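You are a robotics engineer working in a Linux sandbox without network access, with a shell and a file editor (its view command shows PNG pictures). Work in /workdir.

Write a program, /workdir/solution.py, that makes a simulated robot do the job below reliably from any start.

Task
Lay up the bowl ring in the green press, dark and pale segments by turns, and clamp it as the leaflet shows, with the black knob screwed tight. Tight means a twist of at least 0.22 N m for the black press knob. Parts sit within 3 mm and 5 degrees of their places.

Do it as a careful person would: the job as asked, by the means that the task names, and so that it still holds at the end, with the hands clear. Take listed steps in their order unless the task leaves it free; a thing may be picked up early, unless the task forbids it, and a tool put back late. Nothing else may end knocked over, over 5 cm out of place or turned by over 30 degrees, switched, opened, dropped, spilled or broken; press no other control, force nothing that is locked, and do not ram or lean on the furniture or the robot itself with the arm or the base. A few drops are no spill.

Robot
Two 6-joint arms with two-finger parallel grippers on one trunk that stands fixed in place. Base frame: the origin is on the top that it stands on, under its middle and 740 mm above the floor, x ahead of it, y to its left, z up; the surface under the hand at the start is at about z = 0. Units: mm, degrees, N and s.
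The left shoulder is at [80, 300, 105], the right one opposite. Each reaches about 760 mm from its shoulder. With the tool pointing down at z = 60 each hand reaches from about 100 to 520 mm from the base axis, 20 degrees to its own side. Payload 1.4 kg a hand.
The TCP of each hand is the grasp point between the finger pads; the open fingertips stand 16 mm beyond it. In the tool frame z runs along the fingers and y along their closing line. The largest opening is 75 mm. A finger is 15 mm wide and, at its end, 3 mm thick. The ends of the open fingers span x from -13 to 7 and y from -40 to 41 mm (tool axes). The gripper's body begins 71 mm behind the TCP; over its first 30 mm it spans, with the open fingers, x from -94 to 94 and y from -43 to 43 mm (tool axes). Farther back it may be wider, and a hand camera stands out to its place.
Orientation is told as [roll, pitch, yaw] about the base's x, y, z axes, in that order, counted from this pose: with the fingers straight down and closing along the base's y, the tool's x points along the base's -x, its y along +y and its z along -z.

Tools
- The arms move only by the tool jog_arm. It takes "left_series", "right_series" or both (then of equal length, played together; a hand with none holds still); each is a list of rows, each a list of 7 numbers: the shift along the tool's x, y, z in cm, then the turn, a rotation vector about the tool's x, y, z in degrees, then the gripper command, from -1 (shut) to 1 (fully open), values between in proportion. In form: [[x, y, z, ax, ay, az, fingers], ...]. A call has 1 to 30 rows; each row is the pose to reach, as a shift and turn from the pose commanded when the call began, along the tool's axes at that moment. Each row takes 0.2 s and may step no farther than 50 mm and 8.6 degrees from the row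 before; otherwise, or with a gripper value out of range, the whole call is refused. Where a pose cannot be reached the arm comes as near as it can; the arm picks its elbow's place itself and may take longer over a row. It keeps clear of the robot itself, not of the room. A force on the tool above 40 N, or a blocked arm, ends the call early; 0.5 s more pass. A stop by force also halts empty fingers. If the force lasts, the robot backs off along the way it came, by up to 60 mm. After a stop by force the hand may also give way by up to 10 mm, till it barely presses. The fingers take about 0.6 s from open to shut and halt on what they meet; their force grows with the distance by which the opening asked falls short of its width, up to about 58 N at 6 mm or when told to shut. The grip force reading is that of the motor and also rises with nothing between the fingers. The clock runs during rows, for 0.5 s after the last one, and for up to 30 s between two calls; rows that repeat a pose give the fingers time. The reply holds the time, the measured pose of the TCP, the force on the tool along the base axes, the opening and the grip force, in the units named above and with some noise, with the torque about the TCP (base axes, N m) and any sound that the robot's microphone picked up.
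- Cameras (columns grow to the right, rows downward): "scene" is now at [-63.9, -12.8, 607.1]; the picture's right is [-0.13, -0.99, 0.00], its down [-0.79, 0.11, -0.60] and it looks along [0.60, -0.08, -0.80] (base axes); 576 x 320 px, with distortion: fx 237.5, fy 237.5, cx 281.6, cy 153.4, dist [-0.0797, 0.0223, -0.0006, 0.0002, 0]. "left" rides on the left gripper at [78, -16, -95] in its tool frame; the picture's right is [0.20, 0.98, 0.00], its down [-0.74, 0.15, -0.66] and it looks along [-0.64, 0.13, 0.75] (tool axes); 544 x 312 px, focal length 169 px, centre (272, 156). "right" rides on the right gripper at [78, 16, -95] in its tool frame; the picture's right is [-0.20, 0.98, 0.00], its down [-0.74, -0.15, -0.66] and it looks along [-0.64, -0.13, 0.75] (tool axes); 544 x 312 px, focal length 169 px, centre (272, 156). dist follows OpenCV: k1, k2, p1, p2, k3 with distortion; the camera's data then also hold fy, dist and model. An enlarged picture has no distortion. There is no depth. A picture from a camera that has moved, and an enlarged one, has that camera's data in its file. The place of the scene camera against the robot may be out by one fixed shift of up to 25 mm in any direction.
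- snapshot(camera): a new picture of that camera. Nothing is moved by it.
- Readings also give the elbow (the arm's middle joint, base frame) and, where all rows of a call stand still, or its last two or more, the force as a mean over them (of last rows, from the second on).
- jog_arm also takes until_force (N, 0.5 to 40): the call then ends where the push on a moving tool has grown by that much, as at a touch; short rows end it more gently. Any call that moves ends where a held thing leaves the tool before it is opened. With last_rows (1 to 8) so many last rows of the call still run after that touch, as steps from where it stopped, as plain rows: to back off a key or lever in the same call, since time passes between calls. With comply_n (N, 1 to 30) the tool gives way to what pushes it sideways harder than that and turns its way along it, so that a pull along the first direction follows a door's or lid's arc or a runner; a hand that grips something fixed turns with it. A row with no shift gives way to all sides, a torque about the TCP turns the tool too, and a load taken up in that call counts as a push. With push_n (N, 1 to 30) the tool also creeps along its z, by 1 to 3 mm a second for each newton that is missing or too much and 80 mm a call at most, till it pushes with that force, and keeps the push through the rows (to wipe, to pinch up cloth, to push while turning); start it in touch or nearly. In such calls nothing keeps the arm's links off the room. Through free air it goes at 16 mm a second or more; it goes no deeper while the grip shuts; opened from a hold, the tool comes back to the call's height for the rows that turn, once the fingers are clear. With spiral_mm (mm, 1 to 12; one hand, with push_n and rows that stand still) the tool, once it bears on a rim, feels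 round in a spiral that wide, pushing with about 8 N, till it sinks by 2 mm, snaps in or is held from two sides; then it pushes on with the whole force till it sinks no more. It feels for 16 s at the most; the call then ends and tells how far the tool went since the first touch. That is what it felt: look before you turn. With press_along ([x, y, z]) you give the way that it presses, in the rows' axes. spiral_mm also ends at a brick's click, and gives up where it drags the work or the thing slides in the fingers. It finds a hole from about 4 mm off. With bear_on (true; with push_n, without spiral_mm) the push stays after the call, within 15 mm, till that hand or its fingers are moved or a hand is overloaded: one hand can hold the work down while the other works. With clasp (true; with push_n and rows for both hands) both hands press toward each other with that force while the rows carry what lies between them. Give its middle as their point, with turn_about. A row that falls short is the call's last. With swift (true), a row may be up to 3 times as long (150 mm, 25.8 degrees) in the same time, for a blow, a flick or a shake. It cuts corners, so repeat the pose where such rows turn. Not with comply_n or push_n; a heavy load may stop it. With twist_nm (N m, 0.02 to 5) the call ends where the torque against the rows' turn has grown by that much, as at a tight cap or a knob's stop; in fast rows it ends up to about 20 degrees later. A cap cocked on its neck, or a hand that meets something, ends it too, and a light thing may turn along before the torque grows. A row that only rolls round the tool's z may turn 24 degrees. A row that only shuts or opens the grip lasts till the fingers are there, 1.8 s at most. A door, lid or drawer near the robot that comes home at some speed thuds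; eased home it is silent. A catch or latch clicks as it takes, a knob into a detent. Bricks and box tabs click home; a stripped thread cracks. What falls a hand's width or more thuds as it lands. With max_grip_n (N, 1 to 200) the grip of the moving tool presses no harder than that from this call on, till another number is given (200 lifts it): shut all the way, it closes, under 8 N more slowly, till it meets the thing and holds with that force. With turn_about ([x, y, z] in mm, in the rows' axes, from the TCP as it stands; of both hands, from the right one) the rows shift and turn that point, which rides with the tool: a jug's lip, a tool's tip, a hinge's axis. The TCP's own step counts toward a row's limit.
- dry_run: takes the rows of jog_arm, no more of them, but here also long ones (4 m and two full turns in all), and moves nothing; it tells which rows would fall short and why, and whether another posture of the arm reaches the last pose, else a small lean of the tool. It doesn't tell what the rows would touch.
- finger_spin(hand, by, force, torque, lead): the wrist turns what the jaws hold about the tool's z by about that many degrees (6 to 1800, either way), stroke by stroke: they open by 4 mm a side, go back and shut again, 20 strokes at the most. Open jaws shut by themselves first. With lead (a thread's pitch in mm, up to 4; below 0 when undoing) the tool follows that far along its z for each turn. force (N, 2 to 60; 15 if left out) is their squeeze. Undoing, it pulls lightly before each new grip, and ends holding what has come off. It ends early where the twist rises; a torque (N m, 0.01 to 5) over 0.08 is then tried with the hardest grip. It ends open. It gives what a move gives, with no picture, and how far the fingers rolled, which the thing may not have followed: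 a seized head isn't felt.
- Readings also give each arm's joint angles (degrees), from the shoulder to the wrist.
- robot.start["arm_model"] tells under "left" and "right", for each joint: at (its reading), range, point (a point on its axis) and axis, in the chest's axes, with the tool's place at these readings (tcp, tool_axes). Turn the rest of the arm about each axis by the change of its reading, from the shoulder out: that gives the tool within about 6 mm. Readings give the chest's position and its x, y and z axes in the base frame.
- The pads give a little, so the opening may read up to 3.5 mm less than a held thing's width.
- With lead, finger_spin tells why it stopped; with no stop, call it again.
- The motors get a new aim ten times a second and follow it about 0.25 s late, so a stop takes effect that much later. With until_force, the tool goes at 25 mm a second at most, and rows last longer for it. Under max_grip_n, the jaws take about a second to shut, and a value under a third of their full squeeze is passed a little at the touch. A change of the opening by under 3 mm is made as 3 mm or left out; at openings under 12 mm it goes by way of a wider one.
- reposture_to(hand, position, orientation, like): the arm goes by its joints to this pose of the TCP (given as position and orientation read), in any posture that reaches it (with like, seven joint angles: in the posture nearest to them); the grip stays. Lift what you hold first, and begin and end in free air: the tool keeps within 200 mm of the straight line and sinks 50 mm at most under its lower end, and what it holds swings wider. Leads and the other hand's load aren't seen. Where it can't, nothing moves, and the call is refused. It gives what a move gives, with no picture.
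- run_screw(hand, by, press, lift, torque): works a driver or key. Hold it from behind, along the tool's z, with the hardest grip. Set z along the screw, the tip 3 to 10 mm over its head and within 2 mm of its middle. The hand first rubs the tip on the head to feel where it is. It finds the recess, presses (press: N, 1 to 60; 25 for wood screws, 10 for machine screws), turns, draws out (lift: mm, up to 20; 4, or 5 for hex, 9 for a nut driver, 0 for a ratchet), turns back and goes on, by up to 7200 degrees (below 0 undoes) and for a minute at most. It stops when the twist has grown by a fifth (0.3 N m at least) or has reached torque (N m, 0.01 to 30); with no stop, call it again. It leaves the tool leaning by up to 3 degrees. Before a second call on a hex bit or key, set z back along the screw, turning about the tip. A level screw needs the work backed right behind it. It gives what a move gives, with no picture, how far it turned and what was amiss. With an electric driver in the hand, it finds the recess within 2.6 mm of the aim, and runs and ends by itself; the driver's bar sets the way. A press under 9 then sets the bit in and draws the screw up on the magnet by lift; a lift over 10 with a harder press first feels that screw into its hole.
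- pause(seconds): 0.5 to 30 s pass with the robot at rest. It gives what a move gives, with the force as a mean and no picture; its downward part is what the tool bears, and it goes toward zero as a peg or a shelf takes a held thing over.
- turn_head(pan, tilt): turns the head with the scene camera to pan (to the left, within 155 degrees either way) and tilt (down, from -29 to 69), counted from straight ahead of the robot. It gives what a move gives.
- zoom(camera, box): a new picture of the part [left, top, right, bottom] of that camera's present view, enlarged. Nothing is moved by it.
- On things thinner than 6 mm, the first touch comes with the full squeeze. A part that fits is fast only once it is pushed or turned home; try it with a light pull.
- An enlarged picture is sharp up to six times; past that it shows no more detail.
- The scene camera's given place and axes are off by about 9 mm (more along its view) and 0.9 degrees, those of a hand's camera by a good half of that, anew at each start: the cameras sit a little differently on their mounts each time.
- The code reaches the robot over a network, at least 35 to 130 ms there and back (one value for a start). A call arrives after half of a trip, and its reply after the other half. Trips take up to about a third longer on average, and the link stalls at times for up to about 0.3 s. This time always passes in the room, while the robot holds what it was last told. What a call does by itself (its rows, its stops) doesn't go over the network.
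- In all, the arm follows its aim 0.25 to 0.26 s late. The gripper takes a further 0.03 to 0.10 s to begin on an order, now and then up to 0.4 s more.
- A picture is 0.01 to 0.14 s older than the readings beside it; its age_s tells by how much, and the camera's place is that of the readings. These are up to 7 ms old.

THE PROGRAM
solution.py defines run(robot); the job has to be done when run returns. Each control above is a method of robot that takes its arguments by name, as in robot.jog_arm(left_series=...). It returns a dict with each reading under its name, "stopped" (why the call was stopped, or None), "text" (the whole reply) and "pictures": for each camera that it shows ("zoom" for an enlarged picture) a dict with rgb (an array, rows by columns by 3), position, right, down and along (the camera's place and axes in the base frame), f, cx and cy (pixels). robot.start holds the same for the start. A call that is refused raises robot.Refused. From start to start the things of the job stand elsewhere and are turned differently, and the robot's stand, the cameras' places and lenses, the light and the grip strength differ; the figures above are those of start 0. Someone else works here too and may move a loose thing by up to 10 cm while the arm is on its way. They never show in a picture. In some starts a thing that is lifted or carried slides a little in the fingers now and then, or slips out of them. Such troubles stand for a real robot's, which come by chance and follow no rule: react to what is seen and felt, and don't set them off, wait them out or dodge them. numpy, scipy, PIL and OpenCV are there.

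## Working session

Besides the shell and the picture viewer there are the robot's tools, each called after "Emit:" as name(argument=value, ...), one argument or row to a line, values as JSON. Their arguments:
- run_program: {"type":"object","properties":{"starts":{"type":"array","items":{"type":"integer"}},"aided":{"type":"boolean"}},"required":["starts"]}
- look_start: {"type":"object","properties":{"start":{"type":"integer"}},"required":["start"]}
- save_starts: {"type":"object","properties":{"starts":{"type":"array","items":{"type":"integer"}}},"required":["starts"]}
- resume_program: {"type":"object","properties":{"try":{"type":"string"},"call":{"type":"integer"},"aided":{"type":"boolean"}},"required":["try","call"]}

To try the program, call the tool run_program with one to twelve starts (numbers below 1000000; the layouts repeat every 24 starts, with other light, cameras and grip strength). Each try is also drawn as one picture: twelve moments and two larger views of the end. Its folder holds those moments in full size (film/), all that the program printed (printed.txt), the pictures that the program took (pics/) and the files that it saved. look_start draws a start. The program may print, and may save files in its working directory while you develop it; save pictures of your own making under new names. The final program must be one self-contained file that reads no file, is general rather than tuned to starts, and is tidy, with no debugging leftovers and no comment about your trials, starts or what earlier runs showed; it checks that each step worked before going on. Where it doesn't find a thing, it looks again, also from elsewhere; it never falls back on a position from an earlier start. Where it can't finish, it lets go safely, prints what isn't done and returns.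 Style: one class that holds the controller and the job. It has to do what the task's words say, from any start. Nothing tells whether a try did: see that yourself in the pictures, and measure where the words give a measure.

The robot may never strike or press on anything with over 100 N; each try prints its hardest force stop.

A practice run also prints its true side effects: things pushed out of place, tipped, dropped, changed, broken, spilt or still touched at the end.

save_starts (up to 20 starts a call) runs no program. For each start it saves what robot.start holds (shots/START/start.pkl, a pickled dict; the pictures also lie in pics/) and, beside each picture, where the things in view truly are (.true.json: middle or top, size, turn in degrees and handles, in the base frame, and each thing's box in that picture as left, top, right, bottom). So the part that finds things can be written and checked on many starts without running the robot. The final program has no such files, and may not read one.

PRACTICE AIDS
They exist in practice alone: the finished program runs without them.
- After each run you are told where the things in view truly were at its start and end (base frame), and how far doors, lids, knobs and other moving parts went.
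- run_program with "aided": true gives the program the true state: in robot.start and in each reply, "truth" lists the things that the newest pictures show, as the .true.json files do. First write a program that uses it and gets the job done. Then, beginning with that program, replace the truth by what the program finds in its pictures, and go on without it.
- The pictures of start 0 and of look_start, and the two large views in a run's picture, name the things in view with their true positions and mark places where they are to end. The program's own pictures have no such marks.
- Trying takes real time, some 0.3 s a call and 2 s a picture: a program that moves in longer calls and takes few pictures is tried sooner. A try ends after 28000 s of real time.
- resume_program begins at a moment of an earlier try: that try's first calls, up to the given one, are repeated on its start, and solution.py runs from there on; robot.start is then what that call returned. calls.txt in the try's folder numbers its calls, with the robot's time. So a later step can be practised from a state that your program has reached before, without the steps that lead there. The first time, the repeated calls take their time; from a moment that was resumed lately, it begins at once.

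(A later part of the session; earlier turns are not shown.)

```bash
cd /workdir; cat src/40_grips.py src/50_class.py
```

```text
# ------------------------------------------------------------------------------------------ grips

TIP = 16.0  # from the TCP to the fingertips
BODY = make_solid([prism([[-99, -48], [25, -48], [25, 48], [-99, 48]], -200, -68),
                   prism([[25, -35], [97, -35], [97, 35], [25, 35]], -130, -76)], 14)


def pinches(kind, T):
    """The lines along which a part can be pinched, in its own frame.

    Each is (direction, a point on it, width, the spots of the pad on which that point may lie as
    (x, depth behind the fingertip) with the best first, whether the part can go to its place so).
    """
    if SOLIDS[kind] is SEGMENT:
        ends = [(Y, 4 * X, 48.4, [(-1, 2), (-1, -1)], False)] if abs(T[2, 0]) > 0.7 else []
        return [(X, 0 * X, 22, [(-4, 0), (-4, -2.5)], True), (Z, 0 * X, 22, [(-4, 1), (-4, -2)], False)] + ends
    if kind == 'knob':
        return ([(np.r_[way, 0], 4 * Z, 39.9, [(-4, 12), (-4, 9), (-4, 6)], True) for way in polygon(1, 6, 30)[:3]]
                + [(np.r_[way, 0], 4 * Z, 44, [(-2, 9), (-2, 6)], False) for way in polygon(1, 6)[:3]])
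    level = unit(np.cross(T[2, :3], Z) + 1e-6 * X)
    diameters = [turn(angle * Z)[:3, :3] @ level for angle in range(0, 180, 15)]
    if kind == 'plate':
        return [(way, 4 * Z, 2 * HUB_RADIUS, [(-1, 5), (-1, 2), (-1, 0)], True) for way in diameters]
    if abs(T[2, 2]) > 0.8:
        return [(way, 0 * X, 26, [(0, 3), (0, 1), (0, -1)], True) for way in diameters]
    return ([(way, 0 * X, 26, [(-1, 6), (-1, 3), (4, 5), (4, 2), (6, 2), (4, 0)], False) for way in diameters]
            + [(Z, 0 * X, 10, [(-2, 3), (-2, 0), (-2, -4)], False)])


def grips(kind, T):
    """Arrays of ways to take a part at pose T: `tool` as the fingers shut, `held` the part's pose in
    the tool once they have turned it square to the pads, `width`, `final` and `cost`."""
    found = []
    pitch, roll = (a.ravel() for a in np.meshgrid(np.arange(-42, 43, 3.5), [0, -10, 10, -20, 20]))
    for direction, point, width, spots, final in pinches(kind, T):
        across = T[:3, :3] @ direction
        if abs(across[2]) > 0.72:
            continue
        down = unit(across[2] * across - Z)
        for y in (across, -across):
            square = pose(np.c_[np.cross(y, down), y, down], moved(T, point[None])[0]) @ turn(pitch[:, None] * Y)
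            for rank, (x, depth) in enumerate(spots):
                back = shift([-x, 0, depth - TIP])
                tool = square @ turn(roll[:, None] * X) @ back
                cost = (tilt(-tool[:, :3, 2]) / 30) ** 2 + (roll / 8) ** 2 + 0.3 * rank
                use = np.flatnonzero((roll == 0) | (kind != 'plate'))
                found += [(tool[use], inv(square[use] @ back) @ T, np.full(len(use), width),
                           np.full(len(use), final), cost[use])]
    return Record(**dict(zip(('tool', 'held', 'width', 'final', 'cost'), map(np.concatenate, zip(*found)))))


def resting_attitudes(kind, T):
    """The attitudes in which a part may be set down: (attitude, cost, the lean from which it
    still falls into it). The one in which it goes to its place is free of cost."""
    if SOLIDS[kind] is SEGMENT:
        return [(np.eye(4), 0, 30), (turn(180 * X), 0, 30), (turn(90 * Y), 20, 25), (turn(-90 * Y), 20, 25)]
    if kind == 'collar':
        return [(np.eye(4), 0, 48), (turn(180 * X), 0, 48)]
    if kind == 'knob':
        return [(np.eye(4), 0, 24)] + [(turn(90 * X) @ spin, 20, 20) for spin in spins(360, 60)]
    return [(np.eye(4), 0, 0)]


def lowest(solid, T):
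    return min(moved(T, piece)[..., 2].min() for piece in solid.pieces)


def distance_to(things, points):
    """The least distance from some points to any of the (solid, pose), up to 40 mm."""
    least = 40.0
    for solid, T in things:
        near = points[norm(points - T[:3, 3], axis=1) < solid.radius + least]
        if len(near):
            local = moved(inv(T), near)
            least = min(least, *(outside(planes, local).min() for planes in solid.hulls))
    return least


# ---------------------------------------------------------------------------------------- the job

FRICTION = np.array([0.4, 1.0, 0.95, 0.8, 0.85, 0.65])  # by how much each joint trails its aim, at 300 mm reach
SAG = np.array([0, 0.2, 0.12, 0, 0, 0])
# A flick of the aim by more than so many times the friction moves a resting joint by a share of the excess.
FLICK_THRESHOLD, FLICK_SHARE = np.array([3, 1.85, 1.8, 1.5, 1.45, 1.8]), np.array([0.6, 0.6, 0.55, 0.35, 0.35, 0.35])
SHOULDER_JOINT = np.eye(6)[1]
AIM_RANGE = JOINT_RANGE + [-1.4, 1.4]
TIGHTENING = 0.58  # N m as read: the 0.22 asked for, the wrist's friction and a margin
# Uncertainty of an arm's model: joint zeros, the camera on its mount, the base in the world, sag.
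MODEL_SPREAD = np.array([2.5] * 6 + [3] * 3 + [0.5] * 3 + [20] * 2 + [0.5] * 2)


class BowlRingJob:
    """The controller of both arms and the job. A step that has to start afresh raises
    InterruptedError; one that cannot be done raises RuntimeError."""

    def __init__(self, robot):
        self.robot = robot
        self.lenses = robot.start['pictures']
        self.white = {name: white_point(picture['rgb']) for name, picture in self.lenses.items()}
        self.arms = [self._new_arm(side) for side in SHOULDER]
        self.main = self.board = self.press = self.head = None
        self.loose = []  # parts that lie about: kind, T, seen (by a hand camera)
        self.placed = []  # parts in the press: kind, T
        self.plate_rest = None  # where the plate lay at first, on its two strips
        self.transfers = 0  # how often a part was rearranged since the last one was placed

    def _new_arm(self, side):
        reading = self.robot.start
        tool = self._read_pose(side, reading)
        arm = Record(side=side, mount=inv(tool) @ camera_pose(self.lenses[side]), model=np.zeros(len(MODEL_SPREAD)),
                     sightings=[], fix=np.eye(4), grip=75.0, load=None, in_step=False, parked=False)
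        self._read(arm, reading)
        arm.aim = arm.joints
        return arm

    # ------------------------------------------------------------------------- where an arm is

    @staticmethod
    def _read_pose(side, reading):
        attitude = Rotation.from_euler('xyz', reading[side + '_orientation'], degrees=True)
        return pose(attitude.as_matrix() @ DOWN, reading[side + '_position'])

    def _read(self, arm, reading):
        """Take the joint angles from a reply, sharpened by the finer reading of the tool's position."""
        joints = np.array(reading[arm.side + '_joint angles'])[[0, 1, 3, 4, 5, 6]]
        if arm.side == 'left':
            joints = joints * [-1, 1, 1, 1, -1, -1] + [0, 0, 0, 0, 180, 0]
        J = jacobian(lambda q: forward(arm.side, q), joints)
        miss = difference(self._read_pose(arm.side, reading), forward(arm.side, joints))
        arm.joints = joints + solve(J.T @ J + np.eye(6), J.T @ miss)
        arm.opening, arm.elbow = reading[arm.side + '_opening'], np.array(reading[arm.side + '_elbow'])
        arm.twist = reading[arm.side + '_wrist_torque'][2]

    @staticmethod
    def _joint_errors(joints, model):
        """How far the true joint angles are from the read ones: their zeros, and sag under the arm's weight."""
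        upper, fore = np.sin(np.radians(np.cumsum(joints[..., 1:3], -1))).T
        return model[:6] + np.multiply.outer(model[14] * (upper.T + 0.6 * fore.T), np.eye(6)[1]) \
            + np.multiply.outer(model[15] * fore.T, np.eye(6)[2])

    def _model_tool(self, arm, joints, model):
        return shift([*model[12:14], 0]) @ forward(arm.side, joints + self._joint_errors(joints, model))

    def _model_camera(self, arm, joints, model):
        return self._model_tool(arm, joints, model) @ nudged(arm.mount, model[6:12])

    def _tool(self, arm, joints=None):
        """The tool's pose in the world."""
        return arm.fix @ self._model_tool(arm, arm.joints if joints is None else joints, arm.model)

    def _joints_for(self, arm, T):
        true = inverse(arm.side, inv(arm.fix @ shift([*arm.model[12:14], 0])) @ T)
        return true - self._joint_errors(true - arm.model[:6], arm.model)

    def _learn(self, arm, camera, covariance):
        """Add a sighting of where the hand's camera truly is, and fit the arm's model to all of them."""
        J = jacobian(lambda q: self._model_camera(arm, q, arm.model), arm.joints)
        weight = inv(covariance + 0.15 ** 2 * J @ J.T)  # each joint has some play
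        arm.sightings.append((arm.joints, camera, weight))
        joints, cameras, weights = map(np.array, zip(*arm.sightings))
        for _ in range(3):
            J = jacobian(lambda model: self._model_camera(arm, joints, model), arm.model)
            miss = difference(cameras, self._model_camera(arm, joints, arm.model))[..., None]
            trust = 1 / (1 + miss.mT @ weights @ miss / 20 * (len(joints) > 3))
            weighted = trust * J.mT @ weights
            arm.model = arm.model + solve((weighted @ J).sum(0) + np.diag(MODEL_SPREAD ** -2),
                                          (weighted @ miss).sum(0)[:, 0] - arm.model / MODEL_SPREAD ** 2)
        arm.fix = camera @ inv(self._model_camera(arm, arm.joints, arm.model))

    # ----------------------------------------------------------------------------------- moving

    def _send(self, arm, aims):
        """Aim the joints at these angles, one row each."""
        for first in range(0, len(aims), 30):
            chunk = np.clip(aims[first:first + 30], *AIM_RANGE.T)
            steps = inv(forward(arm.side, arm.aim)) @ forward(arm.side, chunk)
            rows = np.c_[steps[:, :3, 3] / 10, turn_vector(steps), np.full(len(chunk), arm.grip / 37.5 - 1)]
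            reply = self.robot.jog_arm(**{arm.side + '_series': rows.tolist()})
            self._read(arm, reply)
            arm.aim, arm.parked = chunk[-1], False
            if reply['stopped']:
                arm.aim, arm.in_step = arm.joints, False
                raise InterruptedError(f'the {arm.side} arm {reply["stopped"]}')

    @staticmethod
    def _row_lengths(arm, aims):
        """The steps from aim to aim, as shares of the longest that a row may make."""
        poses = forward(arm.side, np.clip(aims, *AIM_RANGE.T))
        steps = difference(poses[1:], poses[:-1])
        return np.maximum(norm(steps[:, :3], axis=1) / 46, norm(steps[:, 3:], axis=1) / 8.25)

    def _steer(self, arm, aims, hold=0):
        """Aim the joints at these angles in turn, with rows put in between where a step is too long."""
        rows = [arm.aim]
        for aim in aims:
            between = np.array([rows[-1], aim])
            while self._row_lengths(arm, between).max() > 1:
                between = np.linspace(rows[-1], aim, len(between) + 1)
            rows += list(between[1:])
        self._send(arm, rows[1:] + rows[-1:] * hold)

    @staticmethod
    def _friction(arm, joints):
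        """The shoulder's friction grows with the load on it."""
        reach = norm(forward(arm.side, joints)[:2, 3] - SHOULDER[arm.side][:2])
        return FRICTION + SHOULDER_JOINT * (reach / 300 - 1)

    def _follow(self, arm, path, hold=0):
        """Lead the joints through these angles, aiming ahead of each by its friction."""
        aims, reached, way = [], arm.joints, np.zeros(6)
        for joints in path:
            moves = abs(joints - reached) > 0.25
            way, reached = np.where(moves, np.sign(joints - reached), way), np.where(moves, joints, reached)
            aims.append(reached + self._friction(arm, reached) * way - SAG)
        self._steer(arm, aims, hold)

    def _get_in_step(self, arm):
        """After a stop the robot's commanded pose is not known; set it anew, in free air."""
        if not arm.in_step:
            aim = np.clip(arm.joints, *JOINT_RANGE.T)
            T = forward(arm.side, aim)
            attitude = Rotation.from_matrix(T[:3, :3] @ DOWN).as_euler('xyz', degrees=True)
            reply = self.robot.reposture_to(hand=arm.side, position=T[:3, 3].tolist(), orientation=attitude.tolist())
            self._read(arm, reply)
            arm.aim, arm.in_step = aim, True

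    def _settle(self, arm, goal, point, tolerance, tries=6):
        """Bring a point of the tool to where a pose of the tool has it, within (level, height, yaw).

        Friction leaves the joints a few tenths of a degree off; short flicks of the aim take that up.
        """
        weight, extra = 1 / np.array([tolerance[0], tolerance[0], tolerance[1], 1.5, 1.5, tolerance[2]]) ** 2, np.zeros(6)
        for _ in range(tries):
            before, error = arm.joints, difference(goal @ point, self._tool(arm) @ point)
            if (np.array([norm(error[:2]), abs(error[2]), abs(error[5])]) < tolerance).all() and norm(error[3:5]) < 1.8:
                return True
            J = jacobian(lambda q: self._tool(arm, q) @ point, before)
            step = solve(J.T * weight @ J + 0.05 * np.eye(6), J.T * weight @ error)
            if abs(step).max() > 1.6:
                self._follow(arm, [before + step], hold=1)
                continue
            if abs(step[[0, 2]]).max() < 0.7:  # the wrist moves more finely than the base and the elbow
                step = solve(J.T * weight @ J + np.diag([1e4, 4, 1e4, 0.3, 0.3, 0.3]), J.T * weight @ error)
            threshold = FLICK_THRESHOLD * self._friction(arm, before) + extra
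            flick = np.where(abs(step) > 0.05, np.sign(step) * threshold + step / FLICK_SHARE - SAG, 0)
            flick /= max(1, 1.02 * self._row_lengths(arm, [before, before + flick])[0])
            self._steer(arm, [before, before + flick, before])
            extra += 0.35 * ((arm.joints - before) * step < 0.25 * step ** 2) * (abs(step) > 0.1)
        return False

    def _raised(self, arm, T, height, back=0):
        """The joint angles for a pose drawn back along the fingers and lifted. Where the wrist cannot
        keep the tool's attitude up there, the shoulder makes up the rest."""
        for share in (1, 0.5, 0.25, 0):
            joints = self._joints_for(arm, shift(share * height * Z) @ T @ shift(-share * back * Z))
            if leeway(joints) > 0:
                break
        return np.clip(joints, *JOINT_RANGE.T) + self._dip(arm, T, (share - 1) * (height + back))

    @staticmethod
    def _dip(arm, T, depth):
        """The change of the joints that lowers the tool from a pose by the shoulder alone."""
        return np.degrees(depth / (norm(T[:2, 3] - SHOULDER[arm.side][:2]) - 20)) * SHOULDER_JOINT

    def _glide(self, arm, goal, hold=0):
        """Move the tool in a straight line."""
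        here = self._tool(arm)
        step = difference(goal, here)
        count = int(max(norm(step[:3]) / 10, norm(step[3:]) / 6)) + 1
        ends = arm.joints, self._raised(arm, shift(-20 * Z) @ goal, 20)
        share = np.arange(1, count + 1)[:, None] / count
        path = self._joints_for(arm, nudged(here, share * step))
        self._follow(arm, np.where(leeway(path)[:, None] > -0.5, path, ends[0] + share * (ends[1] - ends[0])), hold)
< truncated lines 274-316 >
...anted[0]):
                break
        lift = np.zeros(count + 1)
        for i in range(1, count):
            while lift[i] < 30 and room(path[i] - lift[i] * SHOULDER_JOINT) < wanted[i]:
                lift[i] += 2
        lift = (lift - 3 * np.maximum(abs(np.arange(count + 1)[:, None] - np.arange(count + 1)) - 1, 0)).max(1)
        path = list(path - np.outer(lift, SHOULDER_JOINT)) + [goal] * bool(lift[-1])
        self._follow(arm, path[0 if lift[0] else 1:], hold)

    def _park(self, arm):
        """Raise the arm and swing it out of the way of the other and of the scene camera."""
        if not arm.parked:
            self._get_in_step(arm)
            rest = np.array([60 if arm.side == 'left' else -60, -10, 85, 75, 90, 0])
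            up = arm.joints + self._dip(arm, self._tool(arm), min(0, self._tool(arm)[2, 3] - 200)).clip(-40, 0)
            arm.grip = arm.grip if arm.load else 75.0
            self._steer(arm, [up, np.r_[(2 * up[0] + rest[0]) / 3, (up[1:] + 3 * rest[1:]) / 4], rest])
            arm.parked = True

    # ---------------------------------------------------------------------------------- looking

    def _zoom(self, camera, T, points):
        """An enlarged picture that holds these points, from a camera at pose T."""
        lens = self.lenses[camera]
        size = np.array(lens['rgb'].shape[1::-1])
        flat = project(Record(T=T, f=1, centre=0), points).clip(-2, 2)
        square = np.minimum((flat ** 2).sum(1, keepdims=True), 1.5)
        k1, k2 = lens.get('dist', (0, 0))[:2]
        pixels = (flat * (1 + k1 * square + k2 * square ** 2) * lens['f'] + [lens['cx'], lens['cy']]).clip(0, size)
        half = size / 2 * np.clip((np.ptp(pixels, axis=0) / size).max(), 1 / 6, 0.98)
        middle = np.clip((pixels.min(0) + pixels.max(0)) / 2, half, size - half)
        box = np.round(np.r_[middle - half, middle + half]).astype(int).tolist()
        return self.robot.zoom(camera=camera, box=box)['pictures']['zoom']

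    def _scene_view(self, points):
        picture = self._zoom('scene', self.head.fix @ self.head.T, points)
        view = make_view(picture, self.head.fix @ camera_pose(picture), self.white['scene'])
        for arm in self.arms:
            chain = np.array([SHOULDER[arm.side] * [1, 1, 0], SHOULDER[arm.side], arm.elbow,
                              *moved(self._tool(arm), np.array([WRIST, -30 * Z]))])
            links = [(ends[:, None] + cylinder(40, -40, 40, 15, 8)).reshape(-1, 3) for ends in np.stack([chain[:-1], chain[1:]], 1)]
            view.free &= 1 - fill(np.zeros_like(view.free), [project(view, link) for link in links])
        return view

    def _hand_view(self, arm, points):
        """A picture of these points from the hand's camera, with its fingers masked."""
        mount = nudged(arm.mount, arm.model[6:12])
        picture = self._zoom(arm.side, self._tool(arm) @ mount, points)
        arm.joints = inverse(arm.side, camera_pose(picture) @ inv(arm.mount))
        view = make_view(picture, self._tool(arm) @ mount, self.white[arm.side])
        view.mount = mount
        view.blockers = [(FINGER, self._tool(arm) @ finger) for finger in finger_poses(arm.opening)]
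        width = int(view.f / 45) * 2 + 1
        view.free = 1 - cv2.dilate(silhouette(view, view.blockers), np.ones((width, width), np.uint8))
        return view

    @staticmethod
    def _around(middle, radius):
        return middle + np.c_[polygon(radius, 12), np.zeros(12)]

    def _turn_head(self, pan, tilt):
        self.robot.turn_head(pan=float(pan), tilt=float(tilt))
        self.robot.pause(seconds=0.5)
        picture = self.robot.snapshot(camera='scene')['pictures']['scene']
        self.head = Record(T=camera_pose(picture), fix=np.eye(4))

    def _find_board(self):
        """Find the press and its board with the scene camera, and level that camera on the board."""
        for arm in self.arms:
            self._park(arm)
        for pan in (0, -30, 30):
            self._turn_head(pan, 52)
            view = self._scene_view(self._around(np.array([380, 0, 0]), 900))
            green, points = from_above(view, colour_map(view, 'press'), (380, 0), (700, 1500), 4, PRESS_FLOOR)
            disc = cv2.getStructuringElement(cv2.MORPH_ELLIPSE, (45, 45)).astype(np.float32)
            cover = cv2.filter2D(green, -1, disc / disc.sum())
            if cover.max() > 0.7:
                press = points[cover > cover.max() - 0.03].mean(0)
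                toward = press - self.head.T[:3, 3]
                self._turn_head(np.degrees(np.arctan2(toward[1], toward[0])), 52)
                if self._level_on_board(press * [1, 1, 0]):
                    return
        raise RuntimeError('the press and its board were not found')

    def _level_on_board(self, press):
        view = self._scene_view(press + np.array([[x, y, 0] for x in (-230, 280) for y in (-430, 430)]))
        blue, points = from_above(view, colour_map(view, 'board'), press, (700, 1100), 3, BOARD_TOP)
        mask = cv2.morphologyEx((blue > 0.5).astype(np.uint8), cv2.MORPH_OPEN, np.ones((3, 3), np.uint8))
        count, labels = cv2.connectedComponents(cv2.morphologyEx(mask, cv2.MORPH_CLOSE, np.ones((7, 7), np.uint8)))
        if count < 2:
            return False
        middle, size, angle = cv2.minAreaRect(points[labels == np.bincount(labels[labels > 0]).argmax(), :2].astype(np.float32))
        guess = shift([*middle, 0]) @ turn(((angle + 90 * (size[0] > size[1]) + 90) % 180 - 90) * Z)
        spread = [20, 20, 20, 1.5, 1.5, 3]
        fit = fit_pose(view, BOARD, guess, spread, [20, 10, 4], colour_map(view, 'board'))
        fit = fit_pose(view, BOARD, guess, spread, [3, 2.5], start=fit.T)
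        if fit.support < 0.5:
            return False
        self.board = shift(fit.T[:3, 3] * [1, 1, 0]) @ turn(turn_vector(fit.T)[2] * Z)
        self.head.fix = self.board @ inv(fit.T)
        press = moved(self.head.fix, press[None])[0] * [1, 1, 0]
        view = self._scene_view(self._around(press + 40 * Z, 150))
        fits = [self._fit_press(view, shift(press) @ turn(yaw * Z), [15, 15, 2, 0.3, 0.3, 6], 30) for yaw in (0, -12, 12)]
        fit = max(fits, key=lambda result: result.support)
        self.press = shift(fit.T[:3, 3] * [1, 1, 0]) @ turn(turn_vector(fit.T)[2] * Z)
        return fit.support > 0.4

    def _fit_press(self, view, guess, spread, error):
        """Fit the press to a picture in which it may be off by `error` mm: its green outline, then its edges.

        Once the ring is laid and hides much of the press, the edges of what lies in it count too.
        """
        mm = view.f / norm(guess[:3, 3] - view.T[:3, 3])
        laid = not self._missing('pale') and all(part.checked for part in self.placed)
        contents = [(OPAQUE[part.kind], part.T) for part in self.placed]
        if laid:
            press = make_press([moved(inv(self.press) @ T, piece) for solid, T in contents for piece in solid.pieces])
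        else:
            press, view = PRESS, Record(**vars(view) | {'blockers': view.blockers + contents})
        searches = [search * mm for search in (40, 20, 8, 3) if 4 * laid < search < 2 * error]
        start = fit_pose(view, PRESS_BASE, guess, spread, searches, colour_map(view, 'press')).T
        return fit_pose(view, press, guess, spread, [max(3, 3 * mm), max(3, 1.5 * mm), 2.5, 2.5], start=start)

    def _sight_press(self, arm, view, error=4):
        """Correct the arm and the view by where the press shows. Tells whether it showed well enough."""
        fit = self._fit_press(view, self.press, [error] * 3 + [min(3, error / 4)] * 3, error)
        if fit.support < 0.45 or fit.count < 60:
            return False
        correction = self.press @ inv(fit.T)
        lever = np.eye(6)
        lever[:3, 3:] = np.radians(np.cross(np.eye(3), view.T[:3, 3] - fit.T[:3, 3])).T
        view.T = correction @ view.T
        view.blockers = [(solid, correction @ T) for solid, T in view.blockers]
        self._learn(arm, view.T, 4 * lever @ inv(fit.information) @ lever.T)
        return True

    def _viewpoints(self, arm, target, distance, margin):
        """The joint angles from which the hand's camera has a point in plain view, the most upright first."""
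        ray = unit(arm.mount[:3, 2] - 0.2 * arm.mount[:3, 1])
        attitudes = np.array([lean @ spin @ pose(DOWN) for lean in leanings([15, 30, 45], 8) for spin in spins(360, 30)])
        tools = shift(target) @ attitudes @ shift(-arm.mount[:3, 3] - distance * ray)
        joints = self._joints_for(arm, tools)
        steep = tilt(-attitudes[:, :3, :3] @ ray)
        return [joints[i] for i in np.flatnonzero((leeway(joints) > 2) & (steep < 62))
                if self._room(tools[i], 75) > margin]

    def _calibrate(self, arm):
        """Look at the press from several sides, which tells the errors of the arm and its camera."""
        target = self.press[:3, 3] + PRESS_FLOOR * Z
        for _ in range(10):
            if len(arm.sightings) >= (6 if arm is self.main else 4):
                return
            first = not arm.sightings
            for distance in (300, 360, 420) if first else (215, 270, 330, 400):
                choices = np.array(self._viewpoints(arm, target, distance, 35 if first else 25))
                if len(choices) > 8:
                    break
            been = np.array([sighting[0] for sighting in arm.sightings] + [arm.joints])
            novelty = norm((choices[:, None] - been) * [1, 1, 1, 1, 1.5, 0.5], axis=2).min(1)
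            effort = abs(choices - arm.joints).max(1)
            arm.grip = 75.0
            self._travel(arm, choices[np.argmax(np.minimum(novelty, 45) - 0.1 * effort - first * abs(choices[:, 5]))], hold=4)
            error = 50 if first else 20 if len(arm.sightings) < 3 else 10
            self._sight_press(arm, self._hand_view(arm, self._around(target, PRESS_RADIUS + 1.3 * error)), error)
        raise RuntimeError(f'the {arm.side} hand could not make out the press')

    def _ground(self, point):
        """The height of the table, the board or the press under a point."""
        if norm(point[:2] - self.press[:2, 3]) < PRESS_RADIUS:
            return PRESS_FLOOR + STEP_HEIGHT
        return BOARD_TOP * (abs(moved(inv(self.board), point[None])[0, :2]) < BOARD_SIZE / 2).all()

    def _missing(self, kind):
        return (5 if SOLIDS[kind] is SEGMENT else 1) - sum(part.kind == kind for part in self.placed)

    @staticmethod
    def _cover(view, part, width):
        """Leave the pixels of a known part, and some round them, out of the search."""
        outline = silhouette(view, [(OPAQUE[part.kind], part.T)])
        view.free &= 1 - cv2.dilate(outline, np.ones((width, width), np.uint8))

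    @staticmethod
    def _shows(view, part):
        """Whether a part should be well in view, if it is where it is thought to be."""
        outline = silhouette(view, [(SOLIDS[part.kind], part.T)])
        pixel = project(view, part.T[None, :3, 3])[0]
        return (abs(pixel - view.size / 2) < view.size * 0.4).all() and view.free[outline > 0].mean() > 0.7

    def _spots(self, view, kind, middle, size):
        """Yield the points at which a picture has patches of a kind's colour that nothing explains yet."""
        blur, least = {'plate': (30, 0.7), 'collar': (5, 0.55)}.get(kind, (7, 0.55))
        _, points = from_above(view, view.grey, middle, np.add(size, 4 * blur), 2, 24)
        local = moved(inv(self.board), points)[..., :2]
        allowed = (abs(points - middle)[..., :2] < np.array(size) / 2).all(-1) & (local[..., 0] < BOARD_SIZE[0] / 2 + 35)
        if kind == 'plate':
            allowed &= (abs(local) < BOARD_SIZE / 2 - 20).all(-1)
        for _ in range(8):
            cover = from_above(view, colour_map(view, kind) * view.free, middle, np.add(size, 4 * blur), 2, 24)[0]
            cover = cv2.GaussianBlur(cover, (0, 0), blur / 2) * allowed
            if cover.max() < least:
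                return
            peak = points.reshape(-1, 3)[cover.argmax()]
            spot = points[(cover > 0.93 * cover.max()) & (norm(points - peak, axis=2) < 3 * blur)].mean(0)
            allowed &= norm(points - spot, axis=2) > 3 * blur
            height = self._ground(spot) + {'plate': 18, 'collar': 6}.get(kind, 12)
            yield point_at(view, project(view, spot[None]), height)[0]

    def _search(self, view, middle, size, kinds, close):
        """Renew the list of loose parts in a patch of the table. `close` is true for a hand's view."""
        def note(kind, fit):
            self.loose = [part for part in self.loose if part.kind != kind or norm(part.T[:3, 3] - fit.T[:3, 3]) > 16]
            self.loose.append(Record(kind=kind, T=fit.T, merit=fit.merit, seen=close))
            self._cover(view, self.loose[-1], 3)

        view.blockers += [(BOARD, self.board @ shift(-Z))]
        if norm(middle[:2] - self.press[:2, 3]) < PRESS_RADIUS:
            view.blockers += [(PRESS, self.press)] + [(OPAQUE[part.kind], part.T) for part in self.placed]
        due = [part for part in self.loose if part.kind in kinds and self._shows(view, part)
               and (abs(part.T[:2, 3] - middle[:2]) < np.array(size) / 2).all()]
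        self.loose = [part for part in self.loose if not any(part is other for other in due)]
        for part in self.placed + self.loose:
            self._cover(view, part, 7)
        for part in due:
            if part.seen or SOLIDS[part.kind] is SEGMENT:
                fit = refit(view, part.kind, part.T)
                if fit.merit > GOOD_MERIT[part.kind] + 0.1:
                    note(part.kind, fit)
        for kind in filter(self._missing, kinds):
            for spot in self._spots(view, kind, middle, size):
                fit = best_pose(view, kind, spot)
                if fit.merit > GOOD_MERIT[kind] - 0.15 and fit.overlap > 0.4:
                    note(kind, fit)

    def _survey(self):
        """Find the loose parts with the scene camera, both arms out of its way."""
        for arm in self.arms:
            self._park(arm)
        self.loose = []
        size = np.array([245, 460])
        for x, y in np.ndindex(2, 2):
            middle = self.board[:3, 3] + [(x - 0.5) * size[0] - 30, (y - 0.5) * size[1], 0]
            corners = middle + np.array([[u, v, 20] for u in (-1, 1) for v in (-1, 1)]) * [*(size / 2 + 45), 1]
            self._search(self._scene_view(corners), middle, size + 10, SOLIDS, close=False)

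    def _inspect(self, arm, middle, radius, kind):
        """Renew the loose parts round a point from where the hand now is."""
        view = self._hand_view(arm, self._around(middle, radius + 15))
        if arm.load:
            self._cover(view, Record(kind=arm.load.kind, T=self._tool(arm) @ arm.load.held), 25)
        kinds = [other for other in SOLIDS if other != 'plate' or kind == 'plate']
        self._search(view, middle, (2 * radius,) * 2, kinds, close=True)
```

```bash
cd /workdir; cat src/60_plan.py
```

```text
    # --------------------------------------------------------------------------------- planning

    @staticmethod
    def _strain(joints):
        """A cost for postures near the end of a joint's range; infinite beyond it."""
        room = leeway(joints)
        return np.where(room > 0.5, (np.maximum(0, 7 - room) / 4) ** 2, np.inf)

    def _pick_check(self, part, ways):
        """A function that tells for a grip's number how wide to open, and what its tightness costs."""
        known = {}

        def check(i):
            if i not in known:
                known[i] = None, np.inf
                for gap, cost in ((18, 0), (10, 1.5)):
                    room = min(self._room(ways.tool[i] @ shift(-back * Z), ways.width[i] + gap) for back in (0, 12))
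                    cost += max(0, 3 - room) / 2 + 8 * max(0, 1 - room)
                    if room > -1.5 and cost < known[i][1]:
                        known[i] = ways.width[i] + gap, cost
                    if room > 1:
                        break
            return known[i]

        return check

    @staticmethod
    def _cheapest(costs, extra_cost):
        """The index and cost of the best choice, where a further cost is dear to work out."""
        best = None, np.inf
        for flat in np.argsort(costs, axis=None)[:400]:
            index = np.unravel_index(flat, costs.shape)
            if not costs[index] < best[1] - 0.2:
                break
            cost = costs[index] + extra_cost(*index)
            best = (index, cost) if cost < best[1] else best
        return best

    def _tools_at(self, kind, place, held):
        """The tool's poses that have a held part at its place: one for each way the part fits there."""
        ways = [np.eye(4), turn(180 * X)] if SOLIDS[kind] is SEGMENT else spins(360, 15)
        tools = np.array([place @ way @ inv(held) for way in ways])
        if kind == 'collar':
            tools = np.where(tools[..., 2:3, 2:3] > 0, place @ turn(180 * X) @ inv(place) @ tools, tools)
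        return tools

    def _place_costs(self, arm, kind, tools):
        """What it costs to reach the tool's poses at a place, and the way there from above."""
        rise = 12 if SOLIDS[kind] is SEGMENT else STUD_TOP + 12 - self._stack_height()
        costs = sum(self._strain(self._joints_for(arm, shift(up * Z) @ tools)) for up in (0, rise))
        return costs + (tilt(-tools[..., :3, 2]) / (8 if kind == 'knob' else 25)) ** 2

    def _plan_direct(self, arm, part, places):
        """The best grip in which an arm can take a part straight to one of the places, or None."""
        ways = grips(part.kind, part.T)
        pick_joints = self._joints_for(arm, ways.tool)
        pick_costs = ways.cost + self._strain(pick_joints)
        use = np.flatnonzero(ways.final & np.isfinite(pick_costs))
        places = [place for place in places if all(norm((other.T - place)[:2, 3]) > 30 for other in self.loose if other is not part)]
        if not len(use) or not places:
            return None
        tools = np.array([self._tools_at(part.kind, place, ways.held[use]) for place in places])
        wrist = self._joints_for(arm, tools)[..., 5] - pick_joints[use, 5]
        here = abs(pick_joints[use] - arm.joints).max(1) * (not arm.parked)
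        costs = pick_costs[use] + self._place_costs(arm, part.kind, tools) + (abs(wrist) + here) / 250
        check = self._pick_check(part, ways)

        def tightness(place, way, i):
            cost = check(use[i])[1]
            room = self._room(tools[place, way, i], ways.width[use[i]] + 6, ignore=part) if cost < np.inf else 0
            return cost + (max(0, 3 - room) if room > 1 else np.inf)

        index, cost = self._cheapest(costs, tightness)
        if index is None:
            return None
        i = use[index[2]]
        return Record(arm=arm, part=part, tool=ways.tool[i], held=ways.held[i], width=ways.width[i],
                      opening=check(i)[0], place=places[index[0]], cost=cost)

    def _free_spots(self, part):
        """Some well spread points on the board where a part can be set down, handy for the main arm."""
        radius = SOLIDS[part.kind].radius
        x, y = (np.arange(-half, half, 15) for half in BOARD_SIZE / 2 - radius - 12)
        points = moved(self.board, np.stack(np.broadcast_arrays(x[:, None], y, BOARD_TOP), -1).reshape(-1, 3))
        others = [(other.T, SOLIDS[other.kind].radius) for other in self.loose if other is not part]
        if part.kind != 'plate' and self.plate_rest is not None:
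            others.append((self.plate_rest, 60))
        gap = np.min([norm(points[:, :2] - T[:2, 3], axis=1) - size - radius
                      for T, size in others + [(self.press, PRESS_RADIUS)]], 0)
        reach = norm(points[:, :2] - SHOULDER[self.main.side][:2], axis=1)
        costs = (np.maximum(0, 40 - gap) / 15) ** 2 + (np.maximum(0, abs(reach - 320) - 90) / 40) ** 2 \
            + norm(points - part.T[:3, 3], axis=1) / 400 + np.where(gap < 4, np.inf, 0)
        spots = []
        while len(spots) < 8 and costs.min() < np.inf:
            spots.append((points[costs.argmin()], costs.min()))
            costs[norm(points - spots[-1][0], axis=1) < 50] = np.inf
        return spots

    def _rest_tools(self, arm, part, held):
        """For each way of holding a part, the poses of the tool that set it down on free spots, with
        their costs and the poses in which the part then comes to rest: arrays by grip and choice."""
        solid, spots = SOLIDS[part.kind], self._free_spots(part)
        attitudes, bonus, limits = map(np.array, zip(*resting_attitudes(part.kind, part.T)))
        tools = attitudes[:, None] @ inv(held)
        slant = tilt(-tools[..., :3, 2])
        lean = np.clip((slant - 20) * 0.7, 0, limits[:, None])  # the part falls the rest of the way
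        costs = bonus[:, None] + 1.5 * (lean / (limits[:, None] + 1)) ** 2 + ((slant - lean) / 30) ** 2
        best = np.where(slant - lean < 42, costs, np.inf).argmin(0), np.arange(len(held))
        costs = np.where(slant - lean < 42, costs, np.inf)[best]
        leaning = turn(lean[best][:, None] * unit(np.cross(Z, tools[best][:, :3, 2]))) @ attitudes[best[0]]
        stand, final = (shift(np.outer([-lowest(solid, T) for T in poses], Z)) @ poses
                        for poses in (leaning, attitudes[best[0]]))
        bases = np.array([shift(spot) @ spin for spot, _ in spots for spin in spins(360, 15)]).reshape(-1, 4, 4)
        tools, final = bases @ (stand @ inv(held))[:, None], bases @ final[:, None]
        costs = costs[:, None] + np.repeat([cost for _, cost in spots], 24) + self._strain(self._joints_for(arm, tools))
        if solid is SEGMENT:  # lying across the main arm's reach, it can be taken either way round
            costs += 4 * (final[..., :2, 1] * unit(final[..., :2, 3] - SHOULDER[self.main.side][:2])).sum(-1) ** 2
        return tools, costs, final

    def _plan_rest(self, arm, part, held, widths, costs, wrists):
        """Among several grips, each with its cost so far and its wrist angle, the best to set a part down
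        from: its number, the tool's pose there, the pose in which the part comes to rest, and the cost."""
        tools, rest_costs, final = self._rest_tools(arm, part, held)
        costs = costs[:, None] + rest_costs + abs(self._joints_for(arm, tools)[..., 5] - wrists[:, None]) / 250
        if len(held) > 1:
            costs[costs > np.sort(costs)[:, 7:8]] = np.inf

        def tightness(i, choice):
            room = self._room(tools[i, choice], widths[i] + 14, ignore=part)
            return max(0, 4 - room) / 2 if room > 1 else np.inf

        index, cost = self._cheapest(costs, tightness)
        return index and (index[0], tools[index], final[index], cost)

    def _plan_transfer(self, arm, part):
        """The best way for an arm to set a part down upright and handy, or nearer to that, or None."""
        ways = grips(part.kind, part.T)
        pick_joints = self._joints_for(arm, ways.tool)
        pick_costs = ways.cost + self._strain(pick_joints) + abs(pick_joints - arm.joints).max(1) / 100 * (not arm.parked)
        check = self._pick_check(part, ways)
        possible = (i for i in np.argsort(pick_costs)[:1500] if pick_costs[i] < np.inf and check(i)[0])
        use = np.array(list(islice(possible, 250)), int)
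        rest = len(use) and self._plan_rest(arm, part, ways.held[use], ways.width[use],
                                            pick_costs[use] + [check(i)[1] for i in use], pick_joints[use, 5])
        if not rest:
            return None
        i = use[rest[0]]
        return Record(arm=arm, part=part, tool=ways.tool[i], held=ways.held[i], width=ways.width[i],
                      opening=check(i)[0], place=None, cost=rest[3] + 6 + 2 * self.transfers)

    def _plan(self, parts, places):
        """What to do next: take one of the parts to a place or, if none can go there yet, rearrange one."""
        plans = [plan for part in parts if (plan := self._plan_direct(self.main, part, places))]
        if not plans or min(plan.cost for plan in plans) > 7 + 2 * self.transfers:
            for part in parts:
                for arm in self.arms:
                    if plan := self._plan_transfer(arm, part):
                        plan.cost += 1.5 * (arm is not self.main) + 0.5 * arm.parked
                        plans.append(plan)
        return min(plans, key=lambda plan: plan.cost, default=None)

    def _stack_height(self):
        """The top of what lies in the press."""
        return PRESS_FLOOR + 22 + sum({'plate': 24, 'collar': 10}.get(part.kind, 0) for part in self.placed)

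    def _places(self, kind):
        """The free places for a kind of part. Dark segments take every other side of the decagon."""
        if SOLIDS[kind] is not SEGMENT:
            return [self.press @ shift((self._stack_height() - lowest(SOLIDS[kind], np.eye(4))) * Z)]
        places = [self.press @ turn(36 * side * Z) @ shift([RING_RADIUS, 0, PRESS_FLOOR + 11])
                  for side in range(kind == 'pale', 10, 2)]
        return [place for place in places if all(norm(place[:3, 3] - part.T[:3, 3]) > 15 for part in self.placed)]
```

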